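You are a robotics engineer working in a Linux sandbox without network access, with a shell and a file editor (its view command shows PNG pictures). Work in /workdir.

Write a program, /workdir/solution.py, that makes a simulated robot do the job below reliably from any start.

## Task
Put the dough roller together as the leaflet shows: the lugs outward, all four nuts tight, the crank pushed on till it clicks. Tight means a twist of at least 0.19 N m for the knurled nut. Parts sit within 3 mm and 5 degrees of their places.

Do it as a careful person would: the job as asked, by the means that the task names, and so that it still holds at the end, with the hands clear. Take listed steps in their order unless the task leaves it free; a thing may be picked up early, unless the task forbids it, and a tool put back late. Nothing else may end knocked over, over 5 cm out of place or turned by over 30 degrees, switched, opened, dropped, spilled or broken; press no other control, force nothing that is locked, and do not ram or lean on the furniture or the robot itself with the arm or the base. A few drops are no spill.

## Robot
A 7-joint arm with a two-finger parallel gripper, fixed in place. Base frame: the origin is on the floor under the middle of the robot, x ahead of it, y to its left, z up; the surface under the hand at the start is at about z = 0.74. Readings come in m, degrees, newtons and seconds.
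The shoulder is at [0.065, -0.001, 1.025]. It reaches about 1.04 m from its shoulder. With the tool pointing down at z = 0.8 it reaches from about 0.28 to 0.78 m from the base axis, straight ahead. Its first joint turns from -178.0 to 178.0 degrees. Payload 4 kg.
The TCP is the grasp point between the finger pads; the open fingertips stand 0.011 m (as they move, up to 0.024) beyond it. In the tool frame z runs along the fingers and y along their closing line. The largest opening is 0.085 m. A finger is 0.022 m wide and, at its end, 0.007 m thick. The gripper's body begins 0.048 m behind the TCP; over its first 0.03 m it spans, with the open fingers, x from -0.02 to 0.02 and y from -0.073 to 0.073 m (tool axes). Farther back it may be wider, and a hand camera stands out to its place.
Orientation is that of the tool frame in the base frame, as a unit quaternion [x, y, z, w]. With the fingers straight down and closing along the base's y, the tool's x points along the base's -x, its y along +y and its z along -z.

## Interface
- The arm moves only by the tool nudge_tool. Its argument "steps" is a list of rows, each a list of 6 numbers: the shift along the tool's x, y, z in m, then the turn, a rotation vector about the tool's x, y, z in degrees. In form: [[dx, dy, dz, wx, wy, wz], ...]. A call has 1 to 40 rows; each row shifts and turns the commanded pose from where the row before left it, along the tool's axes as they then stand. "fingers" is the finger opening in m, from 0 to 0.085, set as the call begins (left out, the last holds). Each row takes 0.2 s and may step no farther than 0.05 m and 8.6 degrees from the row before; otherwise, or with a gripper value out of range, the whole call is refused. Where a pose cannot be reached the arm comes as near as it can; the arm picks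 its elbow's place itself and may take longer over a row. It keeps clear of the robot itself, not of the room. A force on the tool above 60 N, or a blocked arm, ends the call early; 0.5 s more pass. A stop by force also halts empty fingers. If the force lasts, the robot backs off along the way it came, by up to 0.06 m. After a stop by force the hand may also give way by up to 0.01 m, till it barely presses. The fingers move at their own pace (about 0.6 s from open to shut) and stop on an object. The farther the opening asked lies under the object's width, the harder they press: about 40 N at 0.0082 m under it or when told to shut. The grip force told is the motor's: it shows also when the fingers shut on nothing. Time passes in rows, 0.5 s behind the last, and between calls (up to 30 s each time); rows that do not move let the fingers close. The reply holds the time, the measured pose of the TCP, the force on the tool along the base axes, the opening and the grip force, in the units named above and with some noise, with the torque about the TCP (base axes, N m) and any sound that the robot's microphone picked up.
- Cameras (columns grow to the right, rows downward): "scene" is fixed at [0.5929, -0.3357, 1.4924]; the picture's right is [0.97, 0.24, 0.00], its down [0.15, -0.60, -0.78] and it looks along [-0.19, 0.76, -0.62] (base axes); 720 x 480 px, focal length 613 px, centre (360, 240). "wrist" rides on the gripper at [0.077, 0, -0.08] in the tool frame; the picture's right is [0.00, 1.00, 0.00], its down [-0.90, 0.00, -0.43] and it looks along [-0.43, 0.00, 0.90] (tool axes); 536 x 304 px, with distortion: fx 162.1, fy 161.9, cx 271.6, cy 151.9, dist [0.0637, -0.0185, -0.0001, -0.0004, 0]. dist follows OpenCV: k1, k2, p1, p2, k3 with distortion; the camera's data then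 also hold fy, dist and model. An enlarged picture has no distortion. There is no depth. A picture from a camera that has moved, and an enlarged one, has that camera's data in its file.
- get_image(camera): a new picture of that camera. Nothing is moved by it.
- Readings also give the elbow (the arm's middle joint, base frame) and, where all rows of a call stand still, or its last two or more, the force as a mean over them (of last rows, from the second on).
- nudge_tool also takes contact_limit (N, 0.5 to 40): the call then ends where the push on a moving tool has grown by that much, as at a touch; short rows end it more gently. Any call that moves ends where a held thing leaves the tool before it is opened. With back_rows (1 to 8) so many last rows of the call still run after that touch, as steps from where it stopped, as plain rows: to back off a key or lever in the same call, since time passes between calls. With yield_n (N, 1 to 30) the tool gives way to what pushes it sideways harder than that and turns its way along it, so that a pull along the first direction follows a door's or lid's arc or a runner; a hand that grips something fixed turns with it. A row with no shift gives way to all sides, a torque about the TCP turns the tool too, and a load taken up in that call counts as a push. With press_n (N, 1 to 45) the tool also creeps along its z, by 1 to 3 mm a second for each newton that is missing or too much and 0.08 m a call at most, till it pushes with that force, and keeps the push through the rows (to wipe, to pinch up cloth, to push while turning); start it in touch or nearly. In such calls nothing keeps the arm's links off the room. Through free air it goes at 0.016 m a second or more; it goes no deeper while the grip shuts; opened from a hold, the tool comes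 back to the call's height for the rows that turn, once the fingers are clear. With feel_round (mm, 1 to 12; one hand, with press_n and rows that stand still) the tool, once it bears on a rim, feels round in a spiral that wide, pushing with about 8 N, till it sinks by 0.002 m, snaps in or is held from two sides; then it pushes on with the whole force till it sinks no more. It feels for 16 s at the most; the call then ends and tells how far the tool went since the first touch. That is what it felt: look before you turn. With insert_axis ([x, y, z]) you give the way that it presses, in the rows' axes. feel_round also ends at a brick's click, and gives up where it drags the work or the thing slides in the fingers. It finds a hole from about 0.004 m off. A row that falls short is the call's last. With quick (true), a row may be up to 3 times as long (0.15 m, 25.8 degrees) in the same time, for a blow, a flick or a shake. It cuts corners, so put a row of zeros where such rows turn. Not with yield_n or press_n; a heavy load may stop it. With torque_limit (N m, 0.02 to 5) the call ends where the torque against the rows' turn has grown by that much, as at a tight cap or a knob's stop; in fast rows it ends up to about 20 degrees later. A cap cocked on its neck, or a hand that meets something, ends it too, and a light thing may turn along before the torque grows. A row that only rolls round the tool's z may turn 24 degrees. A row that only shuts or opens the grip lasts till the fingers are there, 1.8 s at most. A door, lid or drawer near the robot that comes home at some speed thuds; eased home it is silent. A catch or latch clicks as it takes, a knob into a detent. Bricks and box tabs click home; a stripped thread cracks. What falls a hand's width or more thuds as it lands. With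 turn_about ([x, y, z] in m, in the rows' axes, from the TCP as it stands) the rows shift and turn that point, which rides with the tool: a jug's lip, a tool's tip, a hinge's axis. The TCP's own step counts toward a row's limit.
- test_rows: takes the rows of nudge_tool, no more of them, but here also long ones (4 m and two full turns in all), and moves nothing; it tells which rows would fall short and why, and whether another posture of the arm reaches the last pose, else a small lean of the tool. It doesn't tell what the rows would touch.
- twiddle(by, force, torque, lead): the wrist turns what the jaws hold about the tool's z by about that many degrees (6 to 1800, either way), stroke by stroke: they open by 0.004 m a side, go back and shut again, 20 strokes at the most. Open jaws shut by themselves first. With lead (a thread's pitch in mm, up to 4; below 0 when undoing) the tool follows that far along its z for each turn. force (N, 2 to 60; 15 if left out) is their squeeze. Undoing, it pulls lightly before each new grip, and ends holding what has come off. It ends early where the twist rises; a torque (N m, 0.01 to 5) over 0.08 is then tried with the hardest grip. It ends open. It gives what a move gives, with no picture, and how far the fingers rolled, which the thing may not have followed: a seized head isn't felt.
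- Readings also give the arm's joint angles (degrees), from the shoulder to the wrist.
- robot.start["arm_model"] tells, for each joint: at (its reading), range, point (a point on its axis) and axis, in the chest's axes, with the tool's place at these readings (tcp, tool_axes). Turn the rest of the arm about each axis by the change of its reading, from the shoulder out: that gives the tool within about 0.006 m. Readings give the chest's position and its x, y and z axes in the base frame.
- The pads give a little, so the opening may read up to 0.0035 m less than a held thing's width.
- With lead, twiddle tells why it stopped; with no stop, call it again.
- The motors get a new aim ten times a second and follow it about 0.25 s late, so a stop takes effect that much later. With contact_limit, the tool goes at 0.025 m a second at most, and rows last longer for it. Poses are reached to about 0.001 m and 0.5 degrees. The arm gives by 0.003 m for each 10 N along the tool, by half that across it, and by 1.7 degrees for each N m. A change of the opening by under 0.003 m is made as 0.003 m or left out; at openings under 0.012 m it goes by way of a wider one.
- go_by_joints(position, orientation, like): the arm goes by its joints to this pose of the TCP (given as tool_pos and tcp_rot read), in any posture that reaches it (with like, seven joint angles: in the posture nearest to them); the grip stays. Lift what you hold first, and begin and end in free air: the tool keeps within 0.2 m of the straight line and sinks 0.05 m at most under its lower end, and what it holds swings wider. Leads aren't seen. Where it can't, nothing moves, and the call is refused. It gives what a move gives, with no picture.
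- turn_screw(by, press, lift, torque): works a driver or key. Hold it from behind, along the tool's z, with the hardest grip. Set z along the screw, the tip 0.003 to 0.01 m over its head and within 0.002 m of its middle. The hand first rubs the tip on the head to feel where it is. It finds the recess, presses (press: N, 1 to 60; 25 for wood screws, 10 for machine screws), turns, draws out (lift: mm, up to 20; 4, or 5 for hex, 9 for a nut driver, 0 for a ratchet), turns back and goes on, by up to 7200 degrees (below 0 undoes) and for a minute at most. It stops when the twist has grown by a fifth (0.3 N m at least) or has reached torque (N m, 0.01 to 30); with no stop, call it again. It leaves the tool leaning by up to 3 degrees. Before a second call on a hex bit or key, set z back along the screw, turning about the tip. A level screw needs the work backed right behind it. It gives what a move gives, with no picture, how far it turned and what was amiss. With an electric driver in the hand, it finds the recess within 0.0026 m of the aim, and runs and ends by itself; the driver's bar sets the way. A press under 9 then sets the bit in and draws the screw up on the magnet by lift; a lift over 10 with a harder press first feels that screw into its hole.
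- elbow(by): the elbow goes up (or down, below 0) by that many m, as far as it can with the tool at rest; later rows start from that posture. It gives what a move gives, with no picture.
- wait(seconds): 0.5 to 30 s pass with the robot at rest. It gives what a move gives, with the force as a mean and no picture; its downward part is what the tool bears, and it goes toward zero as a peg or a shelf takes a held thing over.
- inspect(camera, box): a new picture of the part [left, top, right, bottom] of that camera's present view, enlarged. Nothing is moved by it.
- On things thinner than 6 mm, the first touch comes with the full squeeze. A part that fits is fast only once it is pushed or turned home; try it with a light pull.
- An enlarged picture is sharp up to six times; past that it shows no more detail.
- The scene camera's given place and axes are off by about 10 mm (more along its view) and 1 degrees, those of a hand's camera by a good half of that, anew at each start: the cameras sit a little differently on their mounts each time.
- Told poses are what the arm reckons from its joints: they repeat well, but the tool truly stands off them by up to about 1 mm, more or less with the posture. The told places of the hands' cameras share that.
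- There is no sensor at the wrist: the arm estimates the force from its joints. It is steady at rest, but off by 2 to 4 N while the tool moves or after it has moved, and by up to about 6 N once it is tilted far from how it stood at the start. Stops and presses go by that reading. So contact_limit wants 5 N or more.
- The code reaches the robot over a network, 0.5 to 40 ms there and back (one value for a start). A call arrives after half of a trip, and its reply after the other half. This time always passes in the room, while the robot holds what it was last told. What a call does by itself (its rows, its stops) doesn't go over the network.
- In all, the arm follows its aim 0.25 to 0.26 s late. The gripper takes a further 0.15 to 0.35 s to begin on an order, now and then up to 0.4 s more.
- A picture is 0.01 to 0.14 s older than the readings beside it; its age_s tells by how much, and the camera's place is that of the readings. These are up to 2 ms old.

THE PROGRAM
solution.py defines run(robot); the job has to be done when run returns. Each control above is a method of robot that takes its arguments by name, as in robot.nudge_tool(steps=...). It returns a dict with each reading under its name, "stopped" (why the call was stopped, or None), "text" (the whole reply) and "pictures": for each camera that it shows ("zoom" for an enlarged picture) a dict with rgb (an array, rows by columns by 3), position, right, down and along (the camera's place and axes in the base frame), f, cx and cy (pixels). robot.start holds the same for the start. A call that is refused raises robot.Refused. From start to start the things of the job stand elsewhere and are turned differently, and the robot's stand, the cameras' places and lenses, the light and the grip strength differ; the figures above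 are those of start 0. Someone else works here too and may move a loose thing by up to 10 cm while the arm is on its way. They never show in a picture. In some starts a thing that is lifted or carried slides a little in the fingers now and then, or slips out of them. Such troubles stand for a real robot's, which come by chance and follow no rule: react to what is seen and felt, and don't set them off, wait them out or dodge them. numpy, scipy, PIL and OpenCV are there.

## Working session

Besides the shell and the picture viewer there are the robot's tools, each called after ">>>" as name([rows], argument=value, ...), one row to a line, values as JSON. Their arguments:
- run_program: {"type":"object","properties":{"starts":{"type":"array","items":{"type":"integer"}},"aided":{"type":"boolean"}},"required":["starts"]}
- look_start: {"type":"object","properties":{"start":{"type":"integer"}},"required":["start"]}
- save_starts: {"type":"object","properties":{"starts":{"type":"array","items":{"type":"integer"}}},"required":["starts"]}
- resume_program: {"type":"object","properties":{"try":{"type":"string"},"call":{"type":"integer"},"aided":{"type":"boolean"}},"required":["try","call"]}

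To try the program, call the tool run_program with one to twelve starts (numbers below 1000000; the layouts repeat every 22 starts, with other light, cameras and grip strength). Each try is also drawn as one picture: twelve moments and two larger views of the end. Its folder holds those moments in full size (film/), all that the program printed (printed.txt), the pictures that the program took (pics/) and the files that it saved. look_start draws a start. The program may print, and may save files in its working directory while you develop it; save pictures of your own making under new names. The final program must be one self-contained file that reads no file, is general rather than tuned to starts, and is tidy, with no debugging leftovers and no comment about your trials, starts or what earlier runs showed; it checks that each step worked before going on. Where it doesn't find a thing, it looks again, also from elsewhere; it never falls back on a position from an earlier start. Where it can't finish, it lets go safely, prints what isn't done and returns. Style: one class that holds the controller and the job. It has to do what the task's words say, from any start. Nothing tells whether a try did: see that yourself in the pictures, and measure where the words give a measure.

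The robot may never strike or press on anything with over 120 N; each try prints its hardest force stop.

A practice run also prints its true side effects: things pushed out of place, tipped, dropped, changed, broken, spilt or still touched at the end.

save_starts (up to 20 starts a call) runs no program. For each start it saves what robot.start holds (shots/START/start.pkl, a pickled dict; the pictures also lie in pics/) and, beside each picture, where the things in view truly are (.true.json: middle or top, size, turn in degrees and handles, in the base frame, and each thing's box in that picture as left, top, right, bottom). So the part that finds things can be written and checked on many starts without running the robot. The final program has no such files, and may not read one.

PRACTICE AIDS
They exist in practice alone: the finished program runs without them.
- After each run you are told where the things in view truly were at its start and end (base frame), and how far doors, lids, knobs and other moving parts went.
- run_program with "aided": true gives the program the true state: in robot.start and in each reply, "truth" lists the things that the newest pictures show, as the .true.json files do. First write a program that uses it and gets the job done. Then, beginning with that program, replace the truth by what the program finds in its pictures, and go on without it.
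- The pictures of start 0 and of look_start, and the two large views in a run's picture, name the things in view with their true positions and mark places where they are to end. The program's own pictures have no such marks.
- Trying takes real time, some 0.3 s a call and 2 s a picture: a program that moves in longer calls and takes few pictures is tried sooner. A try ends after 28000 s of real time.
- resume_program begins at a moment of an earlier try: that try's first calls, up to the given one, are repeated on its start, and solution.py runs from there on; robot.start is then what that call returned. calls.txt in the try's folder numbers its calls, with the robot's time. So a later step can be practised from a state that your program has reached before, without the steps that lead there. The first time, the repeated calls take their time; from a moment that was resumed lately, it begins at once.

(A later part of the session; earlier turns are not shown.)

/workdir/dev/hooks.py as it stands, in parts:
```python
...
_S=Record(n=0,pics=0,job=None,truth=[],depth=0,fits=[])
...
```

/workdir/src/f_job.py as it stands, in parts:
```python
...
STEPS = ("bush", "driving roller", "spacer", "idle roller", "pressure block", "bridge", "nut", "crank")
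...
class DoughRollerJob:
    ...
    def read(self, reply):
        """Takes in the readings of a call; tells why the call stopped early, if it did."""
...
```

```bash
cd /workdir && cat src/e_plan.py dev/hooks.py dev/t_plan.py dev/lib.py dev/show.py
```

```text
# ---------------------------------------------------------------- the arm

def measure_arm(start):
    model = start["arm_model"]
    points = np.array(model["point"] + [model["tcp"]]) + start["chest position"]
    upper, fore, hand = np.linalg.norm(np.diff(points[1::2], axis=0), axis=1)
    limits = np.array(model["range"]) + np.array([8, 6, 6, 6, 6, 5, 12])[:, None] * (1, -1)
    return Record(shoulder=np.r_[points[0, :2], points[1, 2]], upper=upper, fore=fore, hand=hand, limits=limits)


def posture(arm, tool):
    """The joint angles that reach a tool pose with the elbow up, or None."""
    way = tool[:3, 3] - arm.hand * tool[:3, 2] - arm.shoulder
    span = np.linalg.norm(way)
    cosine = (span ** 2 - arm.upper ** 2 - arm.fore ** 2) / (2 * arm.upper * arm.fore)
    if abs(cosine) >= 1 or np.hypot(*way[:2]) < 0.19:
        return None
    bend = np.arccos(cosine)
    pitch = np.arccos(way[2] / span) - np.arctan2(arm.fore * np.sin(bend), arm.upper + arm.fore * cosine)
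    swing, pitch, bend = heading(way), np.degrees(pitch), np.degrees(bend)
    rest = (turn("z", swing) @ turn("y", pitch + bend))[:3, :3].T @ tool[:3, :3]
    side, fold, roll = heading(rest[:, 2]), angle_between(rest[:, 2], UP), heading(rest[2] * (1, -1, 0))
    if abs(side) > 90:
        side, fold, roll = side + 180, -fold, roll + 180
    joints = wrap(np.array([swing, pitch, 0, bend, -side, fold, -roll]))
    return joints if ((joints > arm.limits[:, 0]) & (joints < arm.limits[:, 1])).all() else None


def tool_at(arm, joints):
    pose = shift(*arm.shoulder)
    for (twist_by, fold_by), length in zip(np.reshape(joints[:6], (3, 2)) * [(1, 1), (-1, 1), (-1, 1)],
                                           (arm.upper, arm.fore, arm.hand)):
        pose = pose @ turn("z", twist_by) @ turn("y", fold_by) @ shift(z=length)
    return pose @ turn("z", 180 - joints[6])


def strain(arm, tool):
    """How awkward a tool pose is for the arm; infinite out of reach."""
    joints = posture(arm, tool)
    if joints is None:
        return np.inf
    return (0.15 * angle_between(tool[:3, 2], -UP) + 0.03 * abs(joints[6]) + 0.6 * max(0, 35 - joints[3])
            + 0.4 * max(0, 20 - abs(joints[5])))


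def link_points(arm, tool, joints):
    """Points along the middle of the wrist and the forearm."""
    wrist = tool[:3, 3] - arm.hand * tool[:3, 2]
    elbow = arm.shoulder + arm.upper * (turn("z", joints[0]) @ turn("y", joints[1]))[:3, 2]
    return np.vstack([wrist + 0.03 * tool[:3, 2], np.linspace(wrist, elbow, 10)])


def way_up(arm, tool, legs, top):
    """Tool poses along these legs and then up to the height top, keeping within reach; or None."""
    poses = [tool]
    for leg in legs:
        poses.append(shift(*leg) @ poses[-1])
    if any(posture(arm, pose) is None for pose in poses):
        return None
    while poses[-1][2, 3] < top - MM:
        raised = shift(z=min(0.03, top - poses[-1][2, 3])) @ poses[-1]
        outward = unit((raised[:3, 3] - arm.hand * raised[:3, 2] - arm.shoulder) * (1, 1, 0))
        for step in np.r_[0:-0.05:-0.004, 0.004:0.03:0.004]:
            joints = posture(arm, shift(*outward * step) @ raised)
            if joints is not None and joints[3] > 20:
                break
        else:
            return None
        poses.append(shift(*outward * step) @ raised)
    return poses


def room_along(arm, poses, bodies, obstacles, enough):
    """The least distance of the forearm and of bodies that ride on the tool from the obstacles."""
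    least = enough
    for tool in [poses[0]] + [pose for a, b in zip(poses, poses[1:]) for pose in between(a, b, 0.008)]:
        for shape, pose in bodies:
            least = clearance(shape, tool @ pose, obstacles, least)
        if least <= 0:
            return least
    for tool in poses:
        points = link_points(arm, tool, posture(arm, tool))
        for shape, pose in obstacles:
            if shape.radius > 0.15:
                least = min(least, distances(shape, carry(inverse(pose), points)).min() - 0.05)
    return least


# ---------------------------------------------------------------- grips, seats and rests

def grip_lines(kind):
    """Where a part can be pinched: (middle and closing line as a pose's origin and y, width in mm,
    how far the fingertips go past the middle in mm, cost, whether the part can be fitted so)."""
    def at(x, y, z):
        return shift(x * MM, y * MM, z * MM)

    along_x, along_z = turn("z", 90), turn("x", 90)
    if kind in BLOCKS:
        height, lug_low, lug_high = BLOCKS[kind]
        lug = (lug_low + lug_high) / 2
        return [(at(8.9, 0, lug) @ along_x, 44.2, 6, 0, True), (at(27.2, 0, lug), 14.9, 4.5, 14, True),
                (at(0, 0, height / 2), 36, 6, 8, False), (at(0, 0, height / 2) @ along_z, height, 6, 8, False)]
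    if kind in ROLLERS:
        return [(at(-2, 0, 0) @ turn("x", spin), 44, 6.5, 0, True) for spin in np.arange(0, 180, 5.625)]
    if kind == "nut":
        return [(at(0, 0, 10.4) @ turn("z", spin), 26.2, 4.3, 0, True) for spin in range(0, 180, 15)]
    if kind == "bridge":
        return [(at(0, y, 6) @ along_x, 22, 1.5, abs(y) / 6, True) for y in (0, -24, 24)] + [
            (at(0, 0, 6) @ along_z, 12, 4.5, 0, False)]
    return [(at(2, 0, 0), 24.1, 7, 0, True), (at(21.6, 33, 0) @ along_x, 8.1, 5, 5, False),
            (at(45, 65.8, 0), 24.1, 7, 10, False)]


def grips_for(kind, pose, table):
    """The grips on a lying part that keep the fingertips off the table; pose is the tool's in the part."""
    found = []
    for (line, width, beyond, cost, fits), flip, pitch in product(grip_lines(kind), (0, 180), range(0, 360, 5)):
        tool = pose @ line @ turn("x", flip) @ turn("y", pitch)
        if tool[2, 2] > -0.42 or (abs(tool[2, 1]) > 0.2 and kind not in ROLLERS):
            continue
        tool = tool @ shift(z=(beyond - 11 - finger_rise(width)) * MM)
        up = unit(UP - tool[2, 1] * tool[:3, 1])
        rise = max(0, table + 2 * MM - lowest(hand_shape(round(width)), tool)) / up[2]
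        if rise > 9 * MM:
            continue
        held = inverse(pose) @ shift(*up * rise) @ tool
        skew = angle_between(held[:3, 2], -UP) if kind == "nut" else 0
        unseen = max(0, -carry(inverse(held), shape_of(kind).middle)[0])
        found.append(Record(pose=held, width=width, cost=cost + (rise + 0.8 * unseen) / MM, fits=fits and skew < 11, skew=skew))
    return found


def seats_for(kind):
    """For each part of a kind its seat in the frame, and its way in (backward from the seat, in mm)."""
    sides = [shift(-CHEEK * MM) @ turn("z", 180), shift(CHEEK * MM)]
    if kind == "nut":
        return [(side @ shift(0, y * MM, 0.168), (0, 0, 18)) for side in sides for y in (-STUD, STUD)]
    if kind == "crank":
        return [(shift((SHAFT_END - BORE) * MM, 0, 0.090), (BORE + 4, 0, 0))]
    height, entry = {"bush": (70, 90), "driving roller": (90, 78), "spacer": (90, 70), "idle roller": (136, 32),
                     "pressure block": (136, 24), "bridge": (POST_TOP, 30)}[kind]
    return [(side @ shift(z=height * MM), (0, 0, entry)) for side in ([np.eye(4)] if kind in ROLLERS else sides)]


def twins(kind):
    """The turns of a part in its seat that come to the same."""
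    axis, step = {"nut": ("z", 15), "bridge": ("z", 180), "crank": ("x", 10), "driving roller": ("x", 22.5),
                  "idle roller": ("x", 22.5)}.get(kind, ("z", 360))
    return [turn(axis, angle) for angle in np.arange(0, 360, step)]


def rests(kind):
    """The ways in which a part can lie on the table, the upright one first."""
    if kind in BLOCKS:
        turns = [np.eye(4), turn("x", 90), turn("x", -90), turn("y", -90), turn("x", 180)]
    elif kind in ROLLERS:
        turns = [turn("y", 1.3)]
    else:
        turns = [turn("x", angle) for angle in {"nut": (0, 90, 180), "bridge": (0, 90), "crank": (0, 180)}[kind]]
    shape = shape_of(kind)
    return [shift(*-carry(pose, shape.middle)[:2], -lowest(shape, pose)) @ pose for pose in turns]


# ================================================================ development hooks (never in the final program)
import time as _time, pickle as _pickle
from PIL import Image as _Image
_KIND={'brass bush':'bush','spacer block':'spacer','pressure block':'pressure block','knurled nut':'nut','bearing bridge':'bridge','crank':'crank','driving roller':'driving roller','idle roller':'idle roller'}
_S=Record(n=0,pics=0,job=None,truth=[],depth=0,fits=[])
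def _p(*a): print(f'[{_S.n:3d}|{_S.pics:3d}]'+' '*_S.depth,*a,flush=True)
def _r(v,k=1): return np.round(np.asarray(v,float),k).tolist()
def _inframe(pose):
    r=inverse(_S.job.frame.pose)@pose
    return f'{_r(r[:3,3]*1000)} yaw {heading(r[:3,0]):.1f} tilt {angle_between(r[:3,2],UP):.1f}'
def _desc(tool):
    j=posture(_S.job.arm,tool); z=_S.job.frame.pose[:3,:3].T@-tool[:3,2]
    return f"lean {angle_between(tool[:3,2],-UP):.0f}>{heading(z):.0f} j4 {j[3]:.0f} j7 {j[6]:.0f}"
def _overlay(view,items,name):
    im=view.rgb.copy()
    for sh,pose in items:
        b=view.blockers; view.blockers=[e for e in b if e[0] is not sh]
        e=visible_edges(sh,pose,view,300); view.blockers=b
        for p,o in zip(e.pixels,e.outline):
            cv2.circle(im,(int(round(p[0]*16)),int(round(p[1]*16))),12,(255,0,255) if o else (0,255,255),-1,cv2.LINE_AA,4)
    _Image.fromarray(im).save(f'o{_S.pics:03d}_{name}.jpg',quality=88)
class _Spy:
    def __init__(s,robot): s.r=robot; s.start=robot.start; s.Refused=robot.Refused
    def __getattr__(s,name):
        f=getattr(s.r,name)
        def call(**k):
            _S.n+=1
            try: r=f(**k)
            except Exception as e:
                _p('REFUSED',name,e); raise
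            if r.get('pictures'): _S.pics+=1
            if r.get('truth'): _S.truth=r['truth']
            o={a:b for a,b in k.items() if a not in('steps','position','orientation','like','camera','box')}
            odd=[l for l in r['text'].split('\n') if l.split(':')[0] not in ('clock','tool_pos','tcp_rot','wrist_force','mean force','torque','opening','grip_force','joint angles','elbow','chest position','chest axes',"joints allow a turn about the tool's z of") and l.strip() and not l.startswith('truth')]
            if name in('nudge_tool','go_by_joints','twiddle','wait') and (VERBOSE or r['stopped'] or name=='twiddle' or 'heard' in r['text'] or 'press_n' in o):
                _p('   .',name,len(k.get('steps',[])),{a:(_r(b,3)) for a,b in o.items()},'t',r['clock'],'F',r['wrist_force'],'T',r['torque'],'op',r['opening'],r['grip_force'],'j',_r(r['joint angles'],0),'|',' / '.join(odd).split('; the commanded')[0].replace('the force on the tool changed by as much as was asked','touch')[:300])
            return r
        return call
def _wrap(name,after=None,before=None):
    f=getattr(DoughRollerJob,name)
    def g(self,*a,**k):
        _S.job=self
        if before: before(self,*a,**k)
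        t=_time.process_time()
        r=f(self,*a,**k)
        _S.cpu=_time.process_time()-t
        if after: after(self,r,*a,**k)
        return r
    setattr(DoughRollerJob,name,g)
_fe=fit_edges
def fit_edges(*a,**k):
    r=_fe(*a,**k); _S.fit=r; _S.fits.append(r); _S.views=a[1]; return r
_fl=fit_lying
def fit_lying(*a,**k):
    r=_fl(*a,**k); _S.mark=r[1]; _S.__dict__.setdefault('lmarks',[]).append(round(r[1],2)); return r
_lo=locate
def locate(shape,view,*a,**k):
    r=_lo(shape,view,*a,**k); _S.__dict__.setdefault('marks',[]).append(round(r[1],2)); _S.view=view; return r
def _vs_truth(part):
    c=carry(part.pose,part.shape.middle)
    T=[t for t in _S.truth if _KIND.get(t['name'])==part.kind]
    if not T: return ''
    t=min(T,key=lambda t:np.linalg.norm(c-t['centre'])); return f"err {_r((c-t['centre'])*1000)} yaw {heading(part.pose[:3,0]):.1f} vs {t['yaw']} tilt {t['tilt']}"
def _cal(self,r,rough):
    _p('calibrated',len(_S.views),'views share',round(_S.fit[1],2),'frame',_r(self.frame.pose[:3,3],4),round(heading(self.frame.pose[:3,0]),2),'x',_r(_S.fit[0]*1000))
    for i,v in enumerate(_S.views): _overlay(v,[(self.frame.shape,self.frame.pose)],f'cal{i}')
_wrap('calibrate',_cal)
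def _id(self,r,kinds,middle,radius):
    _p('identify',kinds,_r(carry(inverse(self.frame.pose),middle)*1000,0),_S.marks,'->',r and (r.kind,_inframe(r.pose),_vs_truth(r)),f'{_S.cpu:.1f}s')
    if r and OVERLAYS>1: _overlay(_S.view,[(r.shape,r.pose)],'id')
_wrap('identify',_id,lambda *a:setattr(_S,'marks',[]))
_wrap('scan',lambda self,r:_p('scan changed',r,'missing',self.missing(STEPS),len(self.loose)))
_wrap('note_cradle',lambda self,r,x:_p('cradle',_inframe(self.fixed[-1].pose)))
def _ch(self,r,kind,seat):
    _p('choose',kind,r and f"{'seat' if r.final else 'STAGE'} w{r.grip.width:.0f} cost {r.cost:.0f} at {_inframe(r.part.pose)} {_desc(r.pick.tool)}",f'{_S.cpu:.1f}s')
_wrap('choose',_ch)
def _sl(self,r,part):
    _p('sight_lying',r,_S.lmarks,_inframe(part.pose),_vs_truth(part)); _overlay(_S.views[0],[(part.shape,part.pose)],'lying')
_wrap('sight_lying',_sl,lambda *a:setattr(_S,'lmarks',[]))
def _sh(self,r,*a):
    pose=r.tool@inverse(self.held.grip.pose); d=inverse(self.held.grip.pose)@_S.pre_grip; m=carry(inverse(self.held.grip.pose),self.held.shape.middle)-carry(inverse(_S.pre_grip),self.held.shape.middle)
    _p('sight_held share',round(_S.fits[0][1],2),round(max(f[1] for f in _S.fits),2),_S.fits[0][2],'moved',_r(m*1000,1),round(np.degrees(rotation_vector(d)[1]),1),f'{_S.cpu:.1f}s',_inframe(pose),_vs_truth(Record(kind=self.held.kind,shape=self.held.shape,pose=pose)))
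    if not a: _overlay(r,[(self.held.shape,pose)],'held')
def _shb(self,*a): _S.pre_grip=self.held.grip.pose; _S.fits=[]
_wrap('sight_held',_sh,_shb)
def _ss(self,r,kind,put):
    _p('sight_seated',kind,[round(f[1],2) for f in _S.fits[1:]][:8],r and (_r(self.frame.pose[:3,:3].T@(r.pose[:3,3]-put.goal.seat[:3,3])*1000,2),round(colour_match(r.shape,r.pose,_S.views[0]),2),_vs_truth(r)))
    _overlay(_S.views[0],[(shape_of(kind),r.pose if r else put.goal.seat)],'seated')
_wrap('sight_seated',_ss,lambda *a:setattr(_S,'fits',[]))
_wrap('bed_roller',lambda self,r,put:_p('bedded off',_r(self.frame.pose[:3,:3].T@(self.tool[:3,3]-put.tool[:3,3])*1000,2)))
def _sf(self,r,view):
    _p('sight_frame share',round(_S.fit[1],2),_S.fit[2],'x',_r(_S.fit[0]*1000,2))
    if self.held: _overlay(view,[(self.frame.shape,r),(self.held.shape,view.tool@inverse(self.held.grip.pose))],'frame')
_wrap('sight_frame',_sf)
_wrap('settle',lambda self,r,pose,back:_p('settled',_r(self.frame.pose[:3,:3].T@(self.tool[:3,3]-pose[:3,3])*1000,2),round(gap(self.tool,pose)[1],2),_desc(pose)))
_wrap('short_of',lambda self,r,put:_S.__dict__.get('last_short')!=_S.n and (setattr(_S,'last_short',_S.n) or 1) and _p('short',round(r*1000,2),'off',_r(self.frame.pose[:3,:3].T@(self.tool[:3,3]-put.tool[:3,3])*1000,2),'F',_r(self.frame.pose[:3,:3].T@self.reply['wrist_force'])))
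_wrap('fit',lambda self,r,kind,*a:_p('== fitted',kind,'clock',self.reply['clock']))
_S.states={}
def _pic(self,view,points=None):
    _S.states[_S.pics]=dict(pose=view.pose,tool=view.tool,opening=round(self.held.grip.width if self.held else self.reply['opening']/MM),table_colour=self.table_colour,table=self.table,
        fixed=[(t.kind,t.pose) for t in self.fixed],loose=[(t.kind,t.pose) for t in self.loose],held=self.held and (self.held.kind,self.held.grip.pose,self.held.grip.width))
_wrap('picture',_pic)
_wrap('identify',lambda self,r,*a:_S.states[_S.pics].update(call=('identify',a)))
_wrap('sight_lying',None,lambda self,part:setattr(_S,'pre',(part.kind,part.pose)))
_wrap('sight_lying',lambda self,r,part:_S.states[_S.pics].update(call=('lying',_S.pre)))
_wrap('move',lambda self,r,poses,*a,**k:VERBOSE and len(a) and a[0]==0.002 and _p('  miss',_r(self.frame.pose[:3,:3].T@(self.tool[:3,3]-poses[-1][:3,3])*1000,2),round(gap(self.tool,poses[-1])[1],2)))
_run=run
def run(robot):
    t=_time.time()
    try: _run(_Spy(robot))
    finally: _pickle.dump(_S.states,open('states.pkl','wb')); _p('END wall',round(_time.time()-t),'cpu',round(_time.process_time()))

def _odd(r): return ' / '.join(l for l in r['text'].split('\n') if l.split(':')[0] not in ('clock','tool_pos','tcp_rot','wrist_force','mean force','torque','opening','grip_force','joint angles','elbow','chest position','chest axes',"joints allow a turn about the tool's z of") and l.strip() and not l.startswith('truth'))
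def _show(j,tag):
    F=inverse(j.frame.pose); t=F@j.tool; r=j.reply
    print('X',tag,'t',r['clock'],'pos',np.round(t[:3,3]*1000,2).tolist(),'yaw',round(heading(t[:3,1]),1),'lean',round(angle_between(t[:3,2],-UP),2),'F',np.round(F[:3,:3]@r['wrist_force'],1).tolist(),'T',r['torque'],'op',r['opening'],'|',_odd(r)[:300],flush=True)
def _truth(j,name):
    r=j.robot.get_image(camera='wrist')
    for t in r.get('truth',[]):
        if name in t['name']: print('X   truth',t['name'],np.round(carry(inverse(j.frame.pose),t['centre'])*1000,1).tolist(),t['yaw'],t['tilt'])
"""offline planning over the saved layouts, from the truth"""
import sys,time,pickle; sys.path.insert(0,'/workdir/dev')
from lib import *
globals().update(load_src())
F=pickle.load(open('dev/frames.pkl','rb'))
KIND={'brass bush':'bush','spacer block':'spacer','pressure block':'pressure block','knurled nut':'nut','bearing bridge':'bridge','crank':'crank','driving roller':'driving roller','idle roller':'idle roller','roller cradle':'cradle'}
def true_pose(t):
    k=KIND[t['name']]; c=t['centre']; y=t['yaw']
    if k in BLOCKS: return shift(c[0],c[1],.74)@turn('z',y)@shift(-.009)
    if k in ('nut','bridge','cradle'): return shift(c[0],c[1],.74)@turn('z',y)
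    if k in ROLLERS: return shift(c[0],c[1],.774)@turn('z',y+90)@shift(-.019*(k=='driving roller'))
    return shift(c[0],c[1],.752)@turn('z',y-90)@shift(*-shape_of('crank').middle)
def describe(job,tool):
    j=posture(job.arm,tool); z=job.frame.pose[:3,:3].T@-tool[:3,2]
    return f"lean {angle_between(tool[:3,2],-UP):.0f}->{heading(z):.0f} j4 {j[3]:.0f} j7 {j[6]:.0f}"
class Fake: pass
for s in map(int,sys.argv[1:]):
    r=Fake(); r.start=pickle.load(open(f'shots/{s}/start.pkl','rb'))
    job=DoughRollerJob(r)
    P=F[s].copy(); P=shift(*P[:2,3],.74)@turn('z',45*round(heading(P[:3,0])/45))
    job.frame=thing('frame',P); job.fixed=[job.frame,thing('leaflet',P@shift(-.28,.2))]
    job.ground=list(carry(P,job.frame.shape.vertices)[:,:2])
    T={}
    for c in ('scene','wrist'):
        for t in json.load(open(f'shots/{s}/pics/000_{c}.true.json'))['things']: T[tuple(np.round(t['centre'],3))]=t
    for t in T.values():
        k=KIND[t['name']]
        if k=='cradle': continue
        job.loose.append(thing(k,true_pose(t))); job.ground.append(np.array(t['centre'][:2]))
        if k=='driving roller': job.fixed.append(thing('cradle',true_pose(t)@shift(0,.045,-.034)))
    print('== start',s)
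    for kind in STEPS:
        for pose,entry in seats_for(kind):
            place=P@pose
            seat=job.seat_goal(kind,pose,entry)
            for it in range(4):
                if not any(p.kind==kind for p in job.loose): break
                t0=time.time(); plan=job.choose(kind,seat)
                if plan is None: print(f'  {kind}: NO PLAN {time.time()-t0:.1f}s',[(carry(inverse(P),p.pose[:3,3])[:2].round(3),np.hypot(*(p.pose[:2,3]-(.06,0))).round(2)) for p in job.loose if p.kind==kind]); break
                put=job.plan_put(plan.part,plan.grip,plan.goal)
                print(f"  {kind:15s} {'seat ' if plan.final else 'STAGE'} w{plan.grip.width:.0f} cost {plan.cost:.0f} | pick r{np.hypot(*(plan.part.pose[:2,3]-(.06,0))):.2f} {describe(job,plan.pick.tool)} c{plan.pick.cost:.0f} | put {describe(job,put.tool)} c{put.cost:.0f} | {time.time()-t0:.1f}s",flush=True)
                plan.part.pose=put.place
                if plan.final:
                    job.loose=[p for p in job.loose if p is not plan.part]; break
            job.fixed.append(thing(kind,place))
import glob,json,os,sys
import numpy as np, cv2
from PIL import Image
NS={}
def load_src(names=None):
    src=''.join(open(f).read() for f in sorted(glob.glob('/workdir/src/*.py')) if names is None or os.path.basename(f)[0] in names)
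    open('/tmp/_sol.py','w').write(src)
    exec(compile(src,'/tmp/_sol.py','exec'),NS)
    return NS
def pic(run,n,kind=None):
    d=glob.glob(f'/workdir/runs/{run}*')[0] if not run.startswith('/') else run
    f=[g for g in glob.glob(f'{d}/pics/*.png') if int(os.path.basename(g).split('_')[0])==n and (kind is None or kind in g)][0]
    j=json.load(open(f[:-4]+'.json'))
    j={k:(np.array(v) if isinstance(v,list) else v) for k,v in j.items()}
    j['rgb']=np.array(Image.open(f).convert('RGB')); j['name']=os.path.basename(f)
    return j
def tile(ims,out,cols=3):
    h=max(i.shape[0] for i in ims); w=max(i.shape[1] for i in ims)
    rows=(len(ims)+cols-1)//cols
    M=np.zeros((h*rows,w*cols,3),np.uint8)
    for k,i in enumerate(ims): M[(k//cols)*h:(k//cols)*h+i.shape[0],(k%cols)*w:(k%cols)*w+i.shape[1]]=i
    Image.fromarray(M).save(out)
def overlay(view,items,z=1,crop=None,label=None):
    im=cv2.resize(view.rgb,None,fx=z,fy=z,interpolation=cv2.INTER_CUBIC) if z!=1 else view.rgb.copy()
    for k,(sh,pose) in enumerate(items):
        e=NS['visible_edges'](sh,pose,view,1500)
        for p,o in zip(e.pixels,e.outline):
            q=(p+0.5)*z-0.5
            cv2.circle(im,(int(round(q[0]*16)),int(round(q[1]*16))),10,(255,0,255) if o else (0,255,255),-1,cv2.LINE_AA,4)
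    if label: cv2.putText(im,label,(3,12),cv2.FONT_HERSHEY_SIMPLEX,0.4,(255,255,0),1)
    return im
def dimfit(build,dims,free,views,place,spread,x0,reaches,verbose=True):
    """joint fit of pose numbers and dimensions; build(dims)->shape"""
    from scipy.spatial import cKDTree
    g=NS; x=np.array(x0,float); dims=dict(dims); spread=np.array(spread,float)
    for reach in reaches:
        sh=build(dims); D=[]
        key=lambda s:np.c_[s.points*1000,np.abs(s.tangents)*0.3,(s.left+s.right)*0.3]
        for k in free:
            s2=build({**dims,k:dims[k]+0.003})
            dd,i=cKDTree(key(s2)).query(key(sh)); d=(s2.points[i]-sh.points)/0.003; d[dd>0.02]=0; D.append(d)
        rows=[]
        for v in views:
            pose,v.pose=place(x,v); e=g['visible_edges'](sh,pose,v,800)
            if len(e.points)<6: continue
            px=int(np.clip(np.ceil(reach*np.median(e.scale)),2,45)); off,st=g['edge_peaks'](v,e,px)
            def ac(xx,P):
                po,ca=place(xx,v); return ((g['project'](v,g['carry'](g['inverse'](ca)@po,P))-e.pixels)*e.normals).sum(1)
            J=[ac(x+s,e.points)*1e3 for s in np.diag(spread*1e-3)]+[ac(x,e.points+d[e.index]*1e-3)*1e3*3 for d in D]
            rows.append((np.column_stack(J),off,st,px,e))
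        n=len(x)+len(free); mv=np.zeros(n)
        for nar in (0.7,0.5,0.35,0.25):
            H=np.eye(n); b=-(np.r_[x/spread,np.zeros(len(free))]+mv); R=[]
            for J,off,st,px,e in rows:
                m=off-(J@mv)[:,None]; w=st**2/(st**2+36)/(1+(m/max(0.7,px*nar))**2)**2
                pk=np.arange(len(m)),(w*np.sqrt(st)).argmax(1); ww=w[pk]*np.where(e.outline,1,.5)
                H+=J.T@(J*ww[:,None]); b+=J.T@(ww*m[pk]); R.append(np.median(np.abs(m[pk])))
            mv+=np.linalg.solve(H,b)
        x=x+mv[:len(x)]*spread
        for k,d in zip(free,mv[len(x):]): dims[k]+=3*d
    if verbose: print({k:round(float(dims[k]),2) for k in free},'res',np.round(R,2))
    for v in views: v.pose=place(x,v)[1]
    return x,dims
import sys,glob; sys.path.insert(0,'/workdir/dev')
from lib import *
# show.py RUN cols item... ; item = oNNN (overlay) or pNNN (program picture number as printed)
d=glob.glob(f'/workdir/runs/{sys.argv[1]}*')[0]; ims=[]
P=sorted(glob.glob(d+'/pics/*.png'),key=lambda f:int(os.path.basename(f).split('_')[0]))
P=[f for f in P if not os.path.basename(f).startswith('000_')]
for it in sys.argv[3:]:
    z=1
    if '*' in it: it,z=it.split('*'); z=float(z)
    fs=sorted(glob.glob(f'{d}/o{int(it[1:]):03d}_*.jpg')) if it[0]=='o' else [P[int(it[1:])-1]] if it[0]=='p' else sorted(glob.glob(d+'/film/*'))[int(it[1:]):][:1]
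    for f in fs:
        im=np.array(Image.open(f).convert('RGB'))
        if z!=1: im=cv2.resize(im,None,fx=z,fy=z,interpolation=cv2.INTER_CUBIC if z>1 else cv2.INTER_AREA)
        cv2.putText(im,os.path.basename(f)[:-4],(3,12),0,.4,(255,255,0),1); ims.append(im)
tile(ims,'/workdir/dev/m.png',int(sys.argv[2]))
```

```bash
cd /workdir && python3 - <<'E'
s=open('dev/hooks.py').read()
s=s.replace("""def _p(*a): print(f'[{_S.n:3d}|{_S.pics:3d}]'+' '*_S.depth,*a,flush=True)""","""import builtins as _b
_LOG=[None]
def _p(*a):
    if _LOG[0] is None: _LOG[0]=open('log.txt','w')
    _b.print(f'[{_S.n:3d}|{_S.pics:3d}]'+' '*_S.depth,*a,flush=True,file=_LOG[0])
def print(*a,**k):
    _p('!!',*a); _b.print(f'[{_S.n}|{_S.pics}]',*[str(x)[:160] for x in a],flush=True)""")
s=s.replace("[round(f[1],2) for f in _S.fits[1:]][:8]","[round(float(f[1]),2) for f in _S.fits[1:]][:8]")
s=s.replace("_p('END wall',round(_time.time()-t),'cpu',round(_time.process_time()))","print('END wall',round(_time.time()-t),'cpu',round(_time.process_time()),'fitted',len([t for t in _S.job.fixed if t.kind in STEPS]),'clock',_S.job.reply['clock'])")
s=s.replace("    print('X',tag","    _p('X',tag").replace("print('X   truth'","_p('X   truth'")
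open('dev/hooks.py','w').write(s)
E
cat > dev/log.sh <<'E'
#!/bin/bash
# log.sh RUN : the trace without routine lines
d=$(ls -d /workdir/runs/$1* | head -1); f=$d/log.txt; [ -f $f ] || f=$d/printed.txt
grep -v -E '    \. .*\| $|-> None|scan changed False' $f | sed 's/np.float32(\([^)]*\))/\1/g' | cut -c1-${2:-210}
E
ls runs; for d in runs/013*; do echo == $d; grep -v -E '^\[|^X' $d/printed.txt | cut -c1-200 | head -30; done
```

```text
002_start0
003_start0
004_start0
005_start2
006_start2
007_start0
008_start0
009_start0
010_start0
011_start0
012_start0
012_start1
013_start0
013_start3
013_start4
013_start5
013_start6
013_start7
== runs/013_start0
== runs/013_start3
bush: the bush did not go in
== runs/013_start4
spacer: the spacer did not go in
pressure block: the fingers did not close on the pressure block as they should
nut: the nut could not be turned (the force on the tool passed its limit at 60 N (the readings are from after the stop); the commanded pose is now the measured one)
backing out: the hand did not get where it was to go (stopped in row 1: the held thing left the tool; the commanded pose is now the measured one)
== runs/013_start5
Traceback (most recent call last):
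  File "solution.py", line 1668, in run
    try: _run(_Spy(robot))
         ~~~~^^^^^^^^^^^^^
  File "solution.py", line 1556, in run
    DoughRollerJob(robot).run()
    ~~~~~~~~~~~~~~~~~~~~~~~~~^^
  File "solution.py", line 1551, in run
    self.fit(kind, pose, entry)
    ~~~~~~~~^^^^^^^^^^^^^^^^^^^
  File "solution.py", line 1603, in g
    r=f(self,*a,**k)
  File "solution.py", line 1534, in fit
    self.take(kind, seat)
    ~~~~~~~~~^^^^^^^^^^^^
  File "solution.py", line 1415, in take
    raise LookupError(f"no {kind} was found that can be taken")
LookupError: no pressure block was found that can be taken
== runs/013_start6
bridge: the bridge has left the fingers
crank: the crank has left the fingers
crank: the crank has left the fingers
Traceback (most recent call last):
  File "solution.py", line 1668, in run
    try: _run(_Spy(robot))
         ~~~~^^^^^^^^^^^^^
  File "solution.py", line 1556, in run
    DoughRollerJob(robot).run()
    ~~~~~~~~~~~~~~~~~~~~~~~~~^^
  File "solution.py", line 1551, in run
    self.fit(kind, pose, entry)
    ~~~~~~~~^^^^^^^^^^^^^^^^^^^
  File "solution.py", line 1603, in g
    r=f(self,*a,**k)
  File "solution.py", line 1534, in fit
    self.take(kind, seat)
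    ~~~~~~~~~^^^^^^^^^^^^
  File "solution.py", line 1415, in take
    raise LookupError(f"no {kind} was found that can be taken")
LookupError: no crank was found that can be taken
== runs/013_start7
```

```bash
cd /workdir && dev/log.sh 013_start4 260 | grep -n -E "fitted|did not|could not|backing" | head -40; dev/log.sh 013_start4 300 | awk '/== fitted driving/{p=1} /== fitted idle/{p=0} p' | head -70
```

```text
36:[116| 51] == fitted bush clock 149.9
47:[142| 57] == fitted bush clock 203.6
61:[179| 65] == fitted driving roller clock 273.0
80:spacer: the spacer did not go in
92:[215| 73] == fitted spacer clock 361.4
111:[246| 80] == fitted spacer clock 445.2
126:[277| 87] == fitted idle roller clock 492.5
129:pressure block: the fingers did not close on the pressure block as they should
140:[314| 97] == fitted pressure block clock 561.5
154:[343|106] == fitted pressure block clock 611.1
169:[367|113] == fitted bridge clock 655.0
180:[392|118] == fitted bridge clock 697.0
239:[456|126] == fitted nut clock 972.1
256:[486|131] == fitted nut clock 1215.6
273:[513|137] == fitted nut clock 1469.4
283:nut: the nut could not be turned (the force on the tool passed its limit at 60 N (the readings are from after the stop); the commanded pose is now the measured one)
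285:backing out: the hand did not get where it was to go (stopped in row 1: the held thing left the tool; the commanded pose is now the measured one)
297:[552|145] == fitted nut clock 1748.6
[179| 65] == fitted driving roller clock 273.0
[179| 65] choose spacer seat w15 cost 25 at [250.0, -146.4, -0.1] yaw -71.0 tilt 0.0 lean 10>-71 j4 129 j7 82 2.3s
[186| 67] sight_lying True [0.81, 0.81] [250.4, -145.8, 0.4] yaw -70.9 tilt 0.0 err [0.7, -0.2, 0.7] yaw -116.2 vs -116.0 tilt 0
[192| 68] sight_held share 0.73 0.73 303 moved [0.9, -0.2, 0.1] 0.0 0.3s [249.8, -146.9, 288.0] yaw -71.3 tilt 0.6 err [0.3, -0.5, 0.3] yaw -116.6 vs -117.0 tilt 1
[195| 69] sight_held share 0.81 0.81 303 moved [-0.0, -0.1, -0.1] -0.1 0.4s [-96.6, -0.4, 160.2] yaw -179.9 tilt 0.1 err [0.7, 0.0, 0.3] yaw 134.8 vs 135.0 tilt 0
[195| 69] sight_frame share 0.77 187 x [-0.49, -0.16, 0.33, 0.08, 0.03, 0.05]
[196| 69] settled [0.34, 0.05, -0.07] 0.18 lean 10>-180 j4 69 j7 -121
[196| 69] short 69.93 off [0.34, 0.05, 69.93] F [-0.1, 0.8, 0.9]
[197| 69]    . nudge_tool 19 {'contact_limit': 6.0} t 322.5 F [-2.0, -0.9, -1.2] T [0.14, -0.2, -0.02] op 0.0149 37.9 j [74.0, 42.0, 2.0, 73.0, 8.0, 69.0, -121.0] | stopped in row 16: touch
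[197| 69] short 20.73 off [0.61, 0.36, 20.73] F [-0.8, -2.1, -1.2]
[198| 69] short 22.83 off [0.47, 0.21, 22.83] F [-0.6, 1.3, -3.3]
[199| 69]    . nudge_tool 7 {'contact_limit': 6.0} t 324.5 F [-0.4, 0.7, 1.4] T [0.07, -0.3, 0.14] op 0.0149 37.8 j [74.0, 42.0, 2.0, 73.0, 8.0, 69.0, -122.0] | stopped in row 3: touch
[199| 69] short 20.73 off [0.47, 0.22, 20.73] F [-0.8, 0.2, 1.4]
[200| 69]    . nudge_tool 3 {'press_n': 8.0, 'feel_round': 3.0, 'insert_axis': [-0.17, 0.003, 0.986]} t 341.6 F [-0.5, -0.3, 9.1] T [-0.01, 0.21, 0.16] op 0.0151 37.7 j [75.0, 43.0, 2.0, 73.0, 7.0, 70.0, -121.0] | the tool went since the first touch: [0.0005, 0.0004, -0.0004]
[200| 69] short 20.23 off [0.46, 0.78, 20.23] F [-0.1, -0.6, 9.1]
[201| 69]    . nudge_tool 6 {'contact_limit': 6.0} t 342.6 F [0.5, 0.2, 1.7] T [0.06, 0.3, 0.04] op 0.0151 37.9 j [75.0, 43.0, 3.0, 73.0, 7.0, 70.0, -122.0] | stopped in row 3: touch
[201| 69] short 20.43 off [0.46, 0.92, 20.43] F [0.2, 0.5, 1.7]
[202| 69]    . nudge_tool 6 {'contact_limit': 6.0} t 343.7 F [-0.2, 0.6, 1.0] T [-0.04, 0.11, -0.06] op 0.0151 37.8 j [75.0, 43.0, 3.0, 73.0, 7.0, 70.0, -122.0] | stopped in row 3: touch
[202| 69] short 20.33 off [0.46, 0.92, 20.33] F [-0.6, 0.3, 1.0]
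spacer: the spacer did not go in
[205| 70] sight_held share 0.79 0.79 313 moved [0.2, -0.2, -0.6] 0.8 0.3s [-96.7, -1.0, 288.4] yaw 179.7 tilt 1.2 err [0.9, -0.9, 0.4] yaw 134.4 vs 135.0 tilt 1
[207| 71] sight_held share 0.87 0.88 250 moved [-0.2, 0.1, 1.7] -4.6 0.3s [-99.6, -0.3, 157.7] yaw 179.7 tilt 4.5 err [-0.1, -0.0, 0.5] yaw 134.4 vs 135.0 tilt 4
[207| 71] sight_frame share 0.77 185 x [-0.51, -0.48, -0.12, -0.23, -0.1, -0.11]
[209| 72] sight_held share 0.86 0.86 250 moved [0.0, 0.0, -0.0] 0.0 0.3s [-97.2, -1.1, 159.4] yaw 180.0 tilt 0.2 err [0.6, 0.0, 0.5] yaw 134.7 vs 135.0 tilt 0
[209| 72] sight_frame share 0.77 169 x [-0.56, -0.39, -0.05, -0.15, 0.5, -0.18]
[210| 72] settled [-0.11, 0.13, -0.04] 0.2 lean 13>180 j4 67 j7 -124
[210| 72] short 69.96 off [-0.11, 0.13, 69.96] F [-1.2, -1.5, 0.2]
[211| 72]    . nudge_tool 19 {'contact_limit': 6.0} t 357.9 F [-0.3, 0.9, 1.7] T [-0.01, -0.15, -0.03] op 0.0149 38.0 j [78.0, 45.0, 5.0, 72.0, 9.0, 69.0, -123.0] | stopped in row 19: touch
[211| 72] short 0.56 off [0.22, 0.24, 0.56] F [-0.9, 0.4, 1.7]
[215| 73] sight_frame share 0.77 139 x [-0.46, -0.11, 0.29, -0.51, -0.35, 0.01]
[215| 73] sight_seated spacer [0.73, 0.73, 0.73, 0.73, 0.73, 0.73, 0.24, 0.24] ([-0.3, -0.38, 0.34], 0.8, 'err [1.0, -0.5, 0.5] yaw 134.9 vs 135.0 tilt 0')
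[215| 73] == fitted spacer clock 361.4
[215| 73] choose spacer seat w44 cost 20 at [125.4, 222.8, 0.1] yaw 153.7 tilt 0.0 lean 5>-116 j4 35 j7 154 0.3s
[224| 77] sight_lying True [0.75, 0.75] [123.7, 223.6, 1.6] yaw 153.7 tilt 0.0 err [1.2, 0.1, 1.7] yaw 108.4 vs 109.0 tilt 0
[230| 78] sight_held share 0.68 0.68 354 moved [0.8, -0.3, 1.1] -0.0 0.4s [123.5, 153.2, 289.8] yaw 153.7 tilt 0.5 err [-0.1, -0.1, -0.0] yaw 108.4 vs 109.0 tilt 0
[233| 79] sight_held share 0.66 0.67 354 moved [-0.0, 0.0, -0.0] -0.0 0.4s [97.0, -0.9, 159.4] yaw -0.2 tilt 0.2 err [-0.1, -0.5, 0.7] yaw -45.5 vs -45.0 tilt 0
[233| 79] sight_frame share 0.78 101 x [-0.21, 0.26, 0.11, -0.85, -0.25, 0.51]
[237| 79] settled [0.06, 0.06, 0.11] 0.22 lean 5>90 j4 79 j7 1
[237| 79] short 70.11 off [0.06, 0.06, 70.11] F [0.7, -1.0, -0.4]
[238| 79]    . nudge_tool 19 {'contact_limit': 6.0} t 418.6 F [1.1, 0.6, -1.4] T [0.0, 0.1, -0.1] op 0.0439 37.9 j [42.0, 36.0, -2.0, 82.0, 1.0, 66.0, 1.0] | stopped in row 10: touch
[238| 79] short 38.31 off [-0.23, 0.36, 38.31] F [0.3, 1.2, -1.4]
[239| 79] short 40.91 off [-0.09, 0.22, 40.91] F [-0.7, 2.5, -2.8]
[240| 79]    . nudge_tool 11 {'contact_limit': 6.0} t 421.8 F [0.6, 3.2, 0.3] T [0.03, 0.01, -0.13] op 0.0439 37.8 j [42.0, 38.0, -2.0, 84.0, 1.0, 63.0, 1.0] | stopped in row 9: touch
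[240| 79] short 15.51 off [0.04, 0.37, 15.51] F [-1.9, 2.7, 0.3]
[241| 79]    . nudge_tool 3 {'press_n': 8.0, 'feel_round': 3.0, 'insert_axis': [0.084, 0.0, 0.996]} t 440.7 F [0.1, -2.1, 7.4] T [0.11, -0.23, -0.04] op 0.0439 37.2 j [42.0, 39.0, -2.0, 85.0, 2.0, 61.0, 1.0] | the tool went since the first touch: [-0.0003, 0.0008, -0.0001]
[241| 79] short -0.09 off [-0.74, 0.73, -0.09] F [1.6, -1.4, 7.4]
[242| 79]    . nudge_tool 1 {'contact_limit': 6.0} t 441.6 F [0.5, -0.9, 0.5] T [0.29, -0.17, -0.12] op 0.0439 37.3 j [42.0, 39.0, -2.0, 85.0, 2.0, 61.0, 0.0] | stopped in row 1: touch
[242| 79] short -0.09 off [-0.88, 0.59, -0.09] F [1.0, -0.3, 0.5]
[246| 80] sight_frame share 0.71 122 x [-0.29, 0.11, 0.21, -1.57, -0.36, 1.2]
[246| 80] sight_seated spacer [0.76, 0.76, 0.25, 0.19, 0.24, 0.23, 0.21, 0.17] ([-0.2, -0.21, 0.15], 0.64, 'err [0.2, -0.9, 0.4] yaw -45.3 vs -45.0 tilt 0')
[246| 80] == fitted spacer clock 445.2
[246| 80] choose idle roller seat w44 cost 9 at [-326.7, 136.7, 34.1] yaw 8.6 tilt 0.0 lean 23>-81 j4 56 j7 50 0.4s
[254| 83] sight_lying True [0.63, 0.64] [-326.9, 137.8, 33.2] yaw 8.8 tilt 0.0 err [1.9, -0.4, -0.8] yaw -36.5 vs -126.0 tilt 90
[260| 84] sight_held share 0.55 0.58 301 moved [0.2, -0.1, -0.9] 0.3 0.4s [-320.5, 129.4, 317.1] yaw 8.4 tilt 0.5 err [1.4, -0.7, 0.1] yaw -36.9 vs -128.0 tilt 90
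[263| 85] sight_held share 0.6 0.61 301 moved [0.0, -0.0, -0.2] 0.1 0.4s [-0.2, 0.7, 168.3] yaw 0.0 tilt 22.3 err [1.4, -1.0, 0.5] yaw -45.2 vs -135.0 tilt 90
[263| 85] sight_frame share 0.76 226 x [-0.4, 0.49, 0.24, 0.51, -0.05, 0.61]
[268| 85] settled [-0.08, -0.18, -0.03] 0.39 lean 0>-177 j4 85 j7 79
[268| 85] short 31.97 off [-0.08, -0.18, 31.97] F [0.1, 0.7, -3.4]
[269| 85]    . nudge_tool 9 {'contact_limit': 6.0} t 486.4 F [-0.6, -2.6, -2.2] T [0.48, -0.09, -0.02] op 0.0437 37.5 j [55.0, 35.0, -1.0, 88.0, 1.0, 57.0, 79.0] | stopped in row 9: touch
[269| 85] short -0.83 off [-0.09, -0.02, -0.83] F [1.4, -2.3, -2.2]
[270| 86] sight_held share 0.63 0.63 301 moved [0.1, 0.0, -0.1] 0.2 0.3s [-0.1, 0.5, 135.5] yaw 0.2 tilt 22.4 err [1.3, -1.2, -0.3] yaw -45.1 vs -135.0 tilt 90
[270| 86] sight_frame share 0.69 197 x [-0.21, 0.22, 0.13, 0.33, -0.04, 0.56]
[273| 86] bedded off [-0.17, 0.39, -0.53]
[277| 87] sight_frame share 0.67 305 x [-0.32, 0.37, 0.12, 0.3, -0.12, 1.03]
[277| 87] sight_seated idle roller [0.63, 0.68, 0.66, 0.43, 0.37, 0.36, 0.35, 0.34] ([0.42, 0.36, -1.37], 0.88, 'err [1.6, -1.7, -0.2] yaw -45.4 vs -135.0 tilt 90')
```

```bash
cd /workdir && dev/log.sh 013_start4 330 | sed -n '48,61p;126,140p;273,297p'
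```

```text
[142| 57] choose driving roller seat w44 cost 36 at [-313.3, 47.3, 33.8] yaw 8.5 tilt 0.0 lean 8>56 j4 36 j7 -114 3.9s
[151| 61] sight_lying True [0.69, 0.69] [-313.6, 48.0, 34.3] yaw 8.6 tilt 0.0 err [0.7, -0.5, 0.4] yaw -36.7 vs -126.0 tilt 90
[157| 62] sight_held share 0.7 0.73 353 moved [0.5, -0.2, 0.1] -0.2 0.4s [-277.2, -6.5, 314.0] yaw 8.1 tilt 0.4 err [0.6, -0.6, 0.1] yaw -37.2 vs -126.0 tilt 90
[160| 63] sight_held share 0.63 0.65 353 moved [-0.1, -0.1, -0.5] 0.4 0.3s [-0.4, 0.7, 167.3] yaw -0.3 tilt 44.9 err [0.6, -0.4, 0.7] yaw -45.6 vs 44.0 tilt 89
[160| 63] sight_frame share 0.7 278 x [-0.5, -0.6, -0.22, -0.45, -0.49, 0.22]
[165| 63] settled [-0.36, -0.29, 0.09] 0.09 lean 40>-82 j4 130 j7 -78
[165| 63] short 78.09 off [-0.36, -0.29, 78.09] F [0.7, -0.6, -1.6]
[166| 63] short 0.09 off [0.74, 1.03, 0.09] F [0.4, -0.9, 2.2]
[167| 64] sight_held share 0.59 0.59 339 moved [0.0, 0.0, 0.1] -0.1 0.3s [-0.4, 0.1, 89.8] yaw 0.2 tilt 45.2 err [0.2, -0.7, -0.1] yaw -45.0 vs 45.0 tilt 90
[167| 64] sight_frame share 0.69 308 x [-0.86, -0.29, 0.25, -0.51, -0.4, 0.87]
[175| 64] bedded off [-0.61, 0.53, -0.53]
[179| 65] sight_frame share 0.63 394 x [-0.84, -0.26, 0.05, -0.37, 0.2, 0.7]
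[179| 65] sight_seated driving roller [0.55, 0.54, 0.33, 0.34, 0.32, 0.14, 0.13, 0.13] ([-1.08, -0.06, -0.54], 0.62, 'err [0.6, -1.4, 0.6] yaw -45.2 vs 45.0 tilt 90')
[179| 65] == fitted driving roller clock 273.0
[277| 87] == fitted idle roller clock 492.5
[277| 87] choose pressure block seat w15 cost 21 at [-24.8, -174.6, -0.3] yaw 13.1 tilt 0.0 lean 0>-62 j4 126 j7 87 1.9s
[286| 91] sight_lying True [0.8, 0.8] [-24.9, -172.9, 0.5] yaw 13.3 tilt 0.0 err [0.2, -0.4, 0.8] yaw -32.0 vs -32.0 tilt 0
pressure block: the fingers did not close on the pressure block as they should
[292| 91] choose pressure block seat w15 cost 23 at [353.7, 81.3, -0.3] yaw 103.5 tilt 0.0 lean 0>-62 j4 54 j7 -144 1.2s
[299| 94] sight_lying True [0.84, 0.84] [352.5, 82.1, 0.6] yaw 103.4 tilt 0.0 err [0.1, -0.9, 0.9] yaw 58.1 vs 58.0 tilt 0
[305| 95] sight_held share 0.85 0.85 297 moved [0.4, -0.3, 0.3] 0.2 0.3s [342.9, 54.4, 295.8] yaw 103.4 tilt 0.3 err [-0.3, -0.4, 0.1] yaw 58.1 vs 58.0 tilt 0
[308| 96] sight_held share 0.87 0.87 297 moved [0.0, -0.0, -0.0] 0.0 0.3s [-97.6, -0.4, 159.6] yaw -179.9 tilt 0.2 err [0.9, -0.3, 0.7] yaw 134.8 vs 135.0 tilt 0
[308| 96] sight_frame share 0.88 154 x [0.01, -0.25, -0.01, -0.56, -0.18, 0.31]
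[309| 96] settled [-0.18, 0.11, -0.19] 0.17 lean 0>7 j4 76 j7 -113
[309| 96] short 23.81 off [-0.18, 0.11, 23.81] F [0.4, -0.6, 1.1]
[310| 96] short 0.21 off [-0.33, 0.68, 0.21] F [2.2, -0.5, 4.8]
[314| 97] sight_frame share 0.77 190 x [-0.35, -0.38, -0.2, -1.0, -0.6, 0.27]
[314| 97] sight_seated pressure block [0.92, 0.92, 0.92, 0.18, 0.21, 0.25, 0.19] ([-0.12, -0.1, 0.36], 0.9, 'err [0.4, -0.3, 0.5] yaw 134.2 vs 134.0 tilt 0')
[314| 97] == fitted pressure block clock 561.5
[513|137] == fitted nut clock 1469.4
[513|137] choose nut seat w26 cost 2 at [133.3, -105.2, -0.1] yaw 45.8 tilt 0.0 lean 0>-62 j4 116 j7 -23 0.3s
[522|141] sight_lying True [0.61, 0.61] [132.9, -105.2, 0.2] yaw 55.6 tilt 0.0 err [0.8, -0.2, 0.5] yaw 10.3 vs 155.0 tilt 0
[528|142] sight_held share 0.5 0.5 153 moved [0.4, -0.2, 0.6] 0.2 0.3s [133.2, -106.6, 299.1] yaw 45.7 tilt 0.3 err [0.1, -0.2, 0.4] yaw 0.5 vs 155.0 tilt 0
[531|143] sight_held share 0.63 0.64 152 moved [-0.4, -0.0, -1.9] -0.4 0.3s [97.5, 28.4, 187.6] yaw 75.0 tilt 0.6 err [-0.1, -0.9, -0.2] yaw 29.7 vs -179.0 tilt 0
[531|143] sight_frame share 0.0 0 x [0.0, 0.0, 0.0, 0.0, 0.0, 0.0]
[532|143] settled [0.0, 0.19, -0.13] 0.21 lean 0>-90 j4 78 j7 0
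[532|143] short 17.87 off [0.0, 0.19, 17.87] F [-0.7, -2.3, 0.5]
[533|143] short 4.67 off [-0.64, 0.41, 4.67] F [-1.7, -0.7, 2.5]
[534|143]    . twiddle 0 {'by': 1080.0, 'force': 15.0, 'torque': 0.3, 'lead': 1.0} t 1549.6 F [-1.6, 2.3, 2.7] T [-0.19, -0.2, -0.17] op 0.0089 0.1 j [83.0, 55.0, 77.0, 80.0, -54.0, 91.0, 3.0] | stops so far: 1, the hardest at 60 N / stopped: the force on the tool passed its limit at 60 N (the readings are from after the stop)
nut: the nut could not be turned (the force on the tool passed its limit at 60 N (the readings are from after the stop); the commanded pose is now the measured one)
[536|143]    . nudge_tool 6 {} t 1552.3 F [-0.1, -0.3, -0.2] T [0.1, -0.02, -0.19] op 0.0096 0.1 j [80.0, 48.0, 74.0, 78.0, -46.0, 86.0, 35.0] | stops so far: 1, the hardest at 60 N / stopped in row 1: the held thing left the tool
backing out: the hand did not get where it was to go (stopped in row 1: the held thing left the tool; the commanded pose is now the measured one)
[541|144] sight_frame share 0.46 80 x [-0.33, 0.65, -0.22, -0.14, -0.05, 0.09]
[541|144] sight_seated nut [0.65, 0.65, 0.65, 0.65, 0.28] ([-0.22, 0.07, 5.53], 0.66, 'err [-0.2, -1.0, 0.8] yaw 29.7 vs -151.0 tilt 0')
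[544|144] short 5.17 off [-0.7, -0.23, 5.17] F [-1.0, -0.0, 0.9]
[545|144]    . twiddle 0 {'by': 1080.0, 'force': 15.0, 'torque': 0.3, 'lead': 1.0} t 1628.7 F [-0.8, -0.3, 0.7] T [0.01, -0.17, -0.03] op 0.0384 0.1 j [73.0, 41.0, 52.0, 81.0, -32.0, 72.0, -175.0] | stops so far: 1, the hardest at 60 N / fingers rolled: 920.0 / strokes: 6
[545|144] short 3.07 off [-1.13, 0.34, 3.07] F [-0.3, -0.8, 0.7]
[546|144]    . twiddle 0 {'by': 1080.0, 'force': 15.0, 'torque': 0.3, 'lead': 1.0} t 1701.0 F [-0.6, 0.4, 0.9] T [0.06, -0.07, -0.16] op 0.0384 0.1 j [73.0, 42.0, 52.0, 80.0, -32.0, 74.0, -176.0] | stops so far: 1, the hardest at 60 N / fingers rolled: 900.0 / strokes: 6
[546|144] short 1.57 off [-1.2, 0.27, 1.57] F [-0.7, -0.1, 0.9]
[547|144]    . twiddle 0 {'by': 1080.0, 'force': 15.0, 'torque': 0.3, 'lead': 1.0} t 1722.1 F [1.1, -1.4, -0.6] T [0.2, 0.0, -0.2] op 0.0384 0.1 j [52.0, 34.0, 11.0, 79.0, -6.0, 67.0, -41.0] | stops so far: 1, the hardest at 60 N / fingers rolled: 21.0 / strokes: 2 / stopped: the twist at the wrist rose to the torque asked for
[548|144]    . twiddle 0 {'by': 90.0, 'force': 15.0, 'torque': 0.45, 'lead': 1.0} t 1745.1 F [-1.7, 0.0, 1.4] T [-0.05, -0.21, -0.11] op 0.0384 0.0 j [62.0, 36.0, 30.0, 80.0, -18.0, 68.0, -112.0] | stops so far: 1, the hardest at 60 N / fingers rolled: 61.0 / strokes: 4 / stopped: the twist at the wrist rose to the torque asked 
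[552|145] sight_frame share 0.45 168 x [-0.56, 0.39, -0.18, -0.34, 0.32, 0.24]
[552|145] sight_seated nut [0.65, 0.65, 0.19, 0.2, 0.21] ([0.13, 0.09, -0.62], 0.8, 'err [0.1, -1.2, -0.4] yaw 29.7 vs 149.0 tilt 0')
[552|145] == fitted nut clock 1748.6
```

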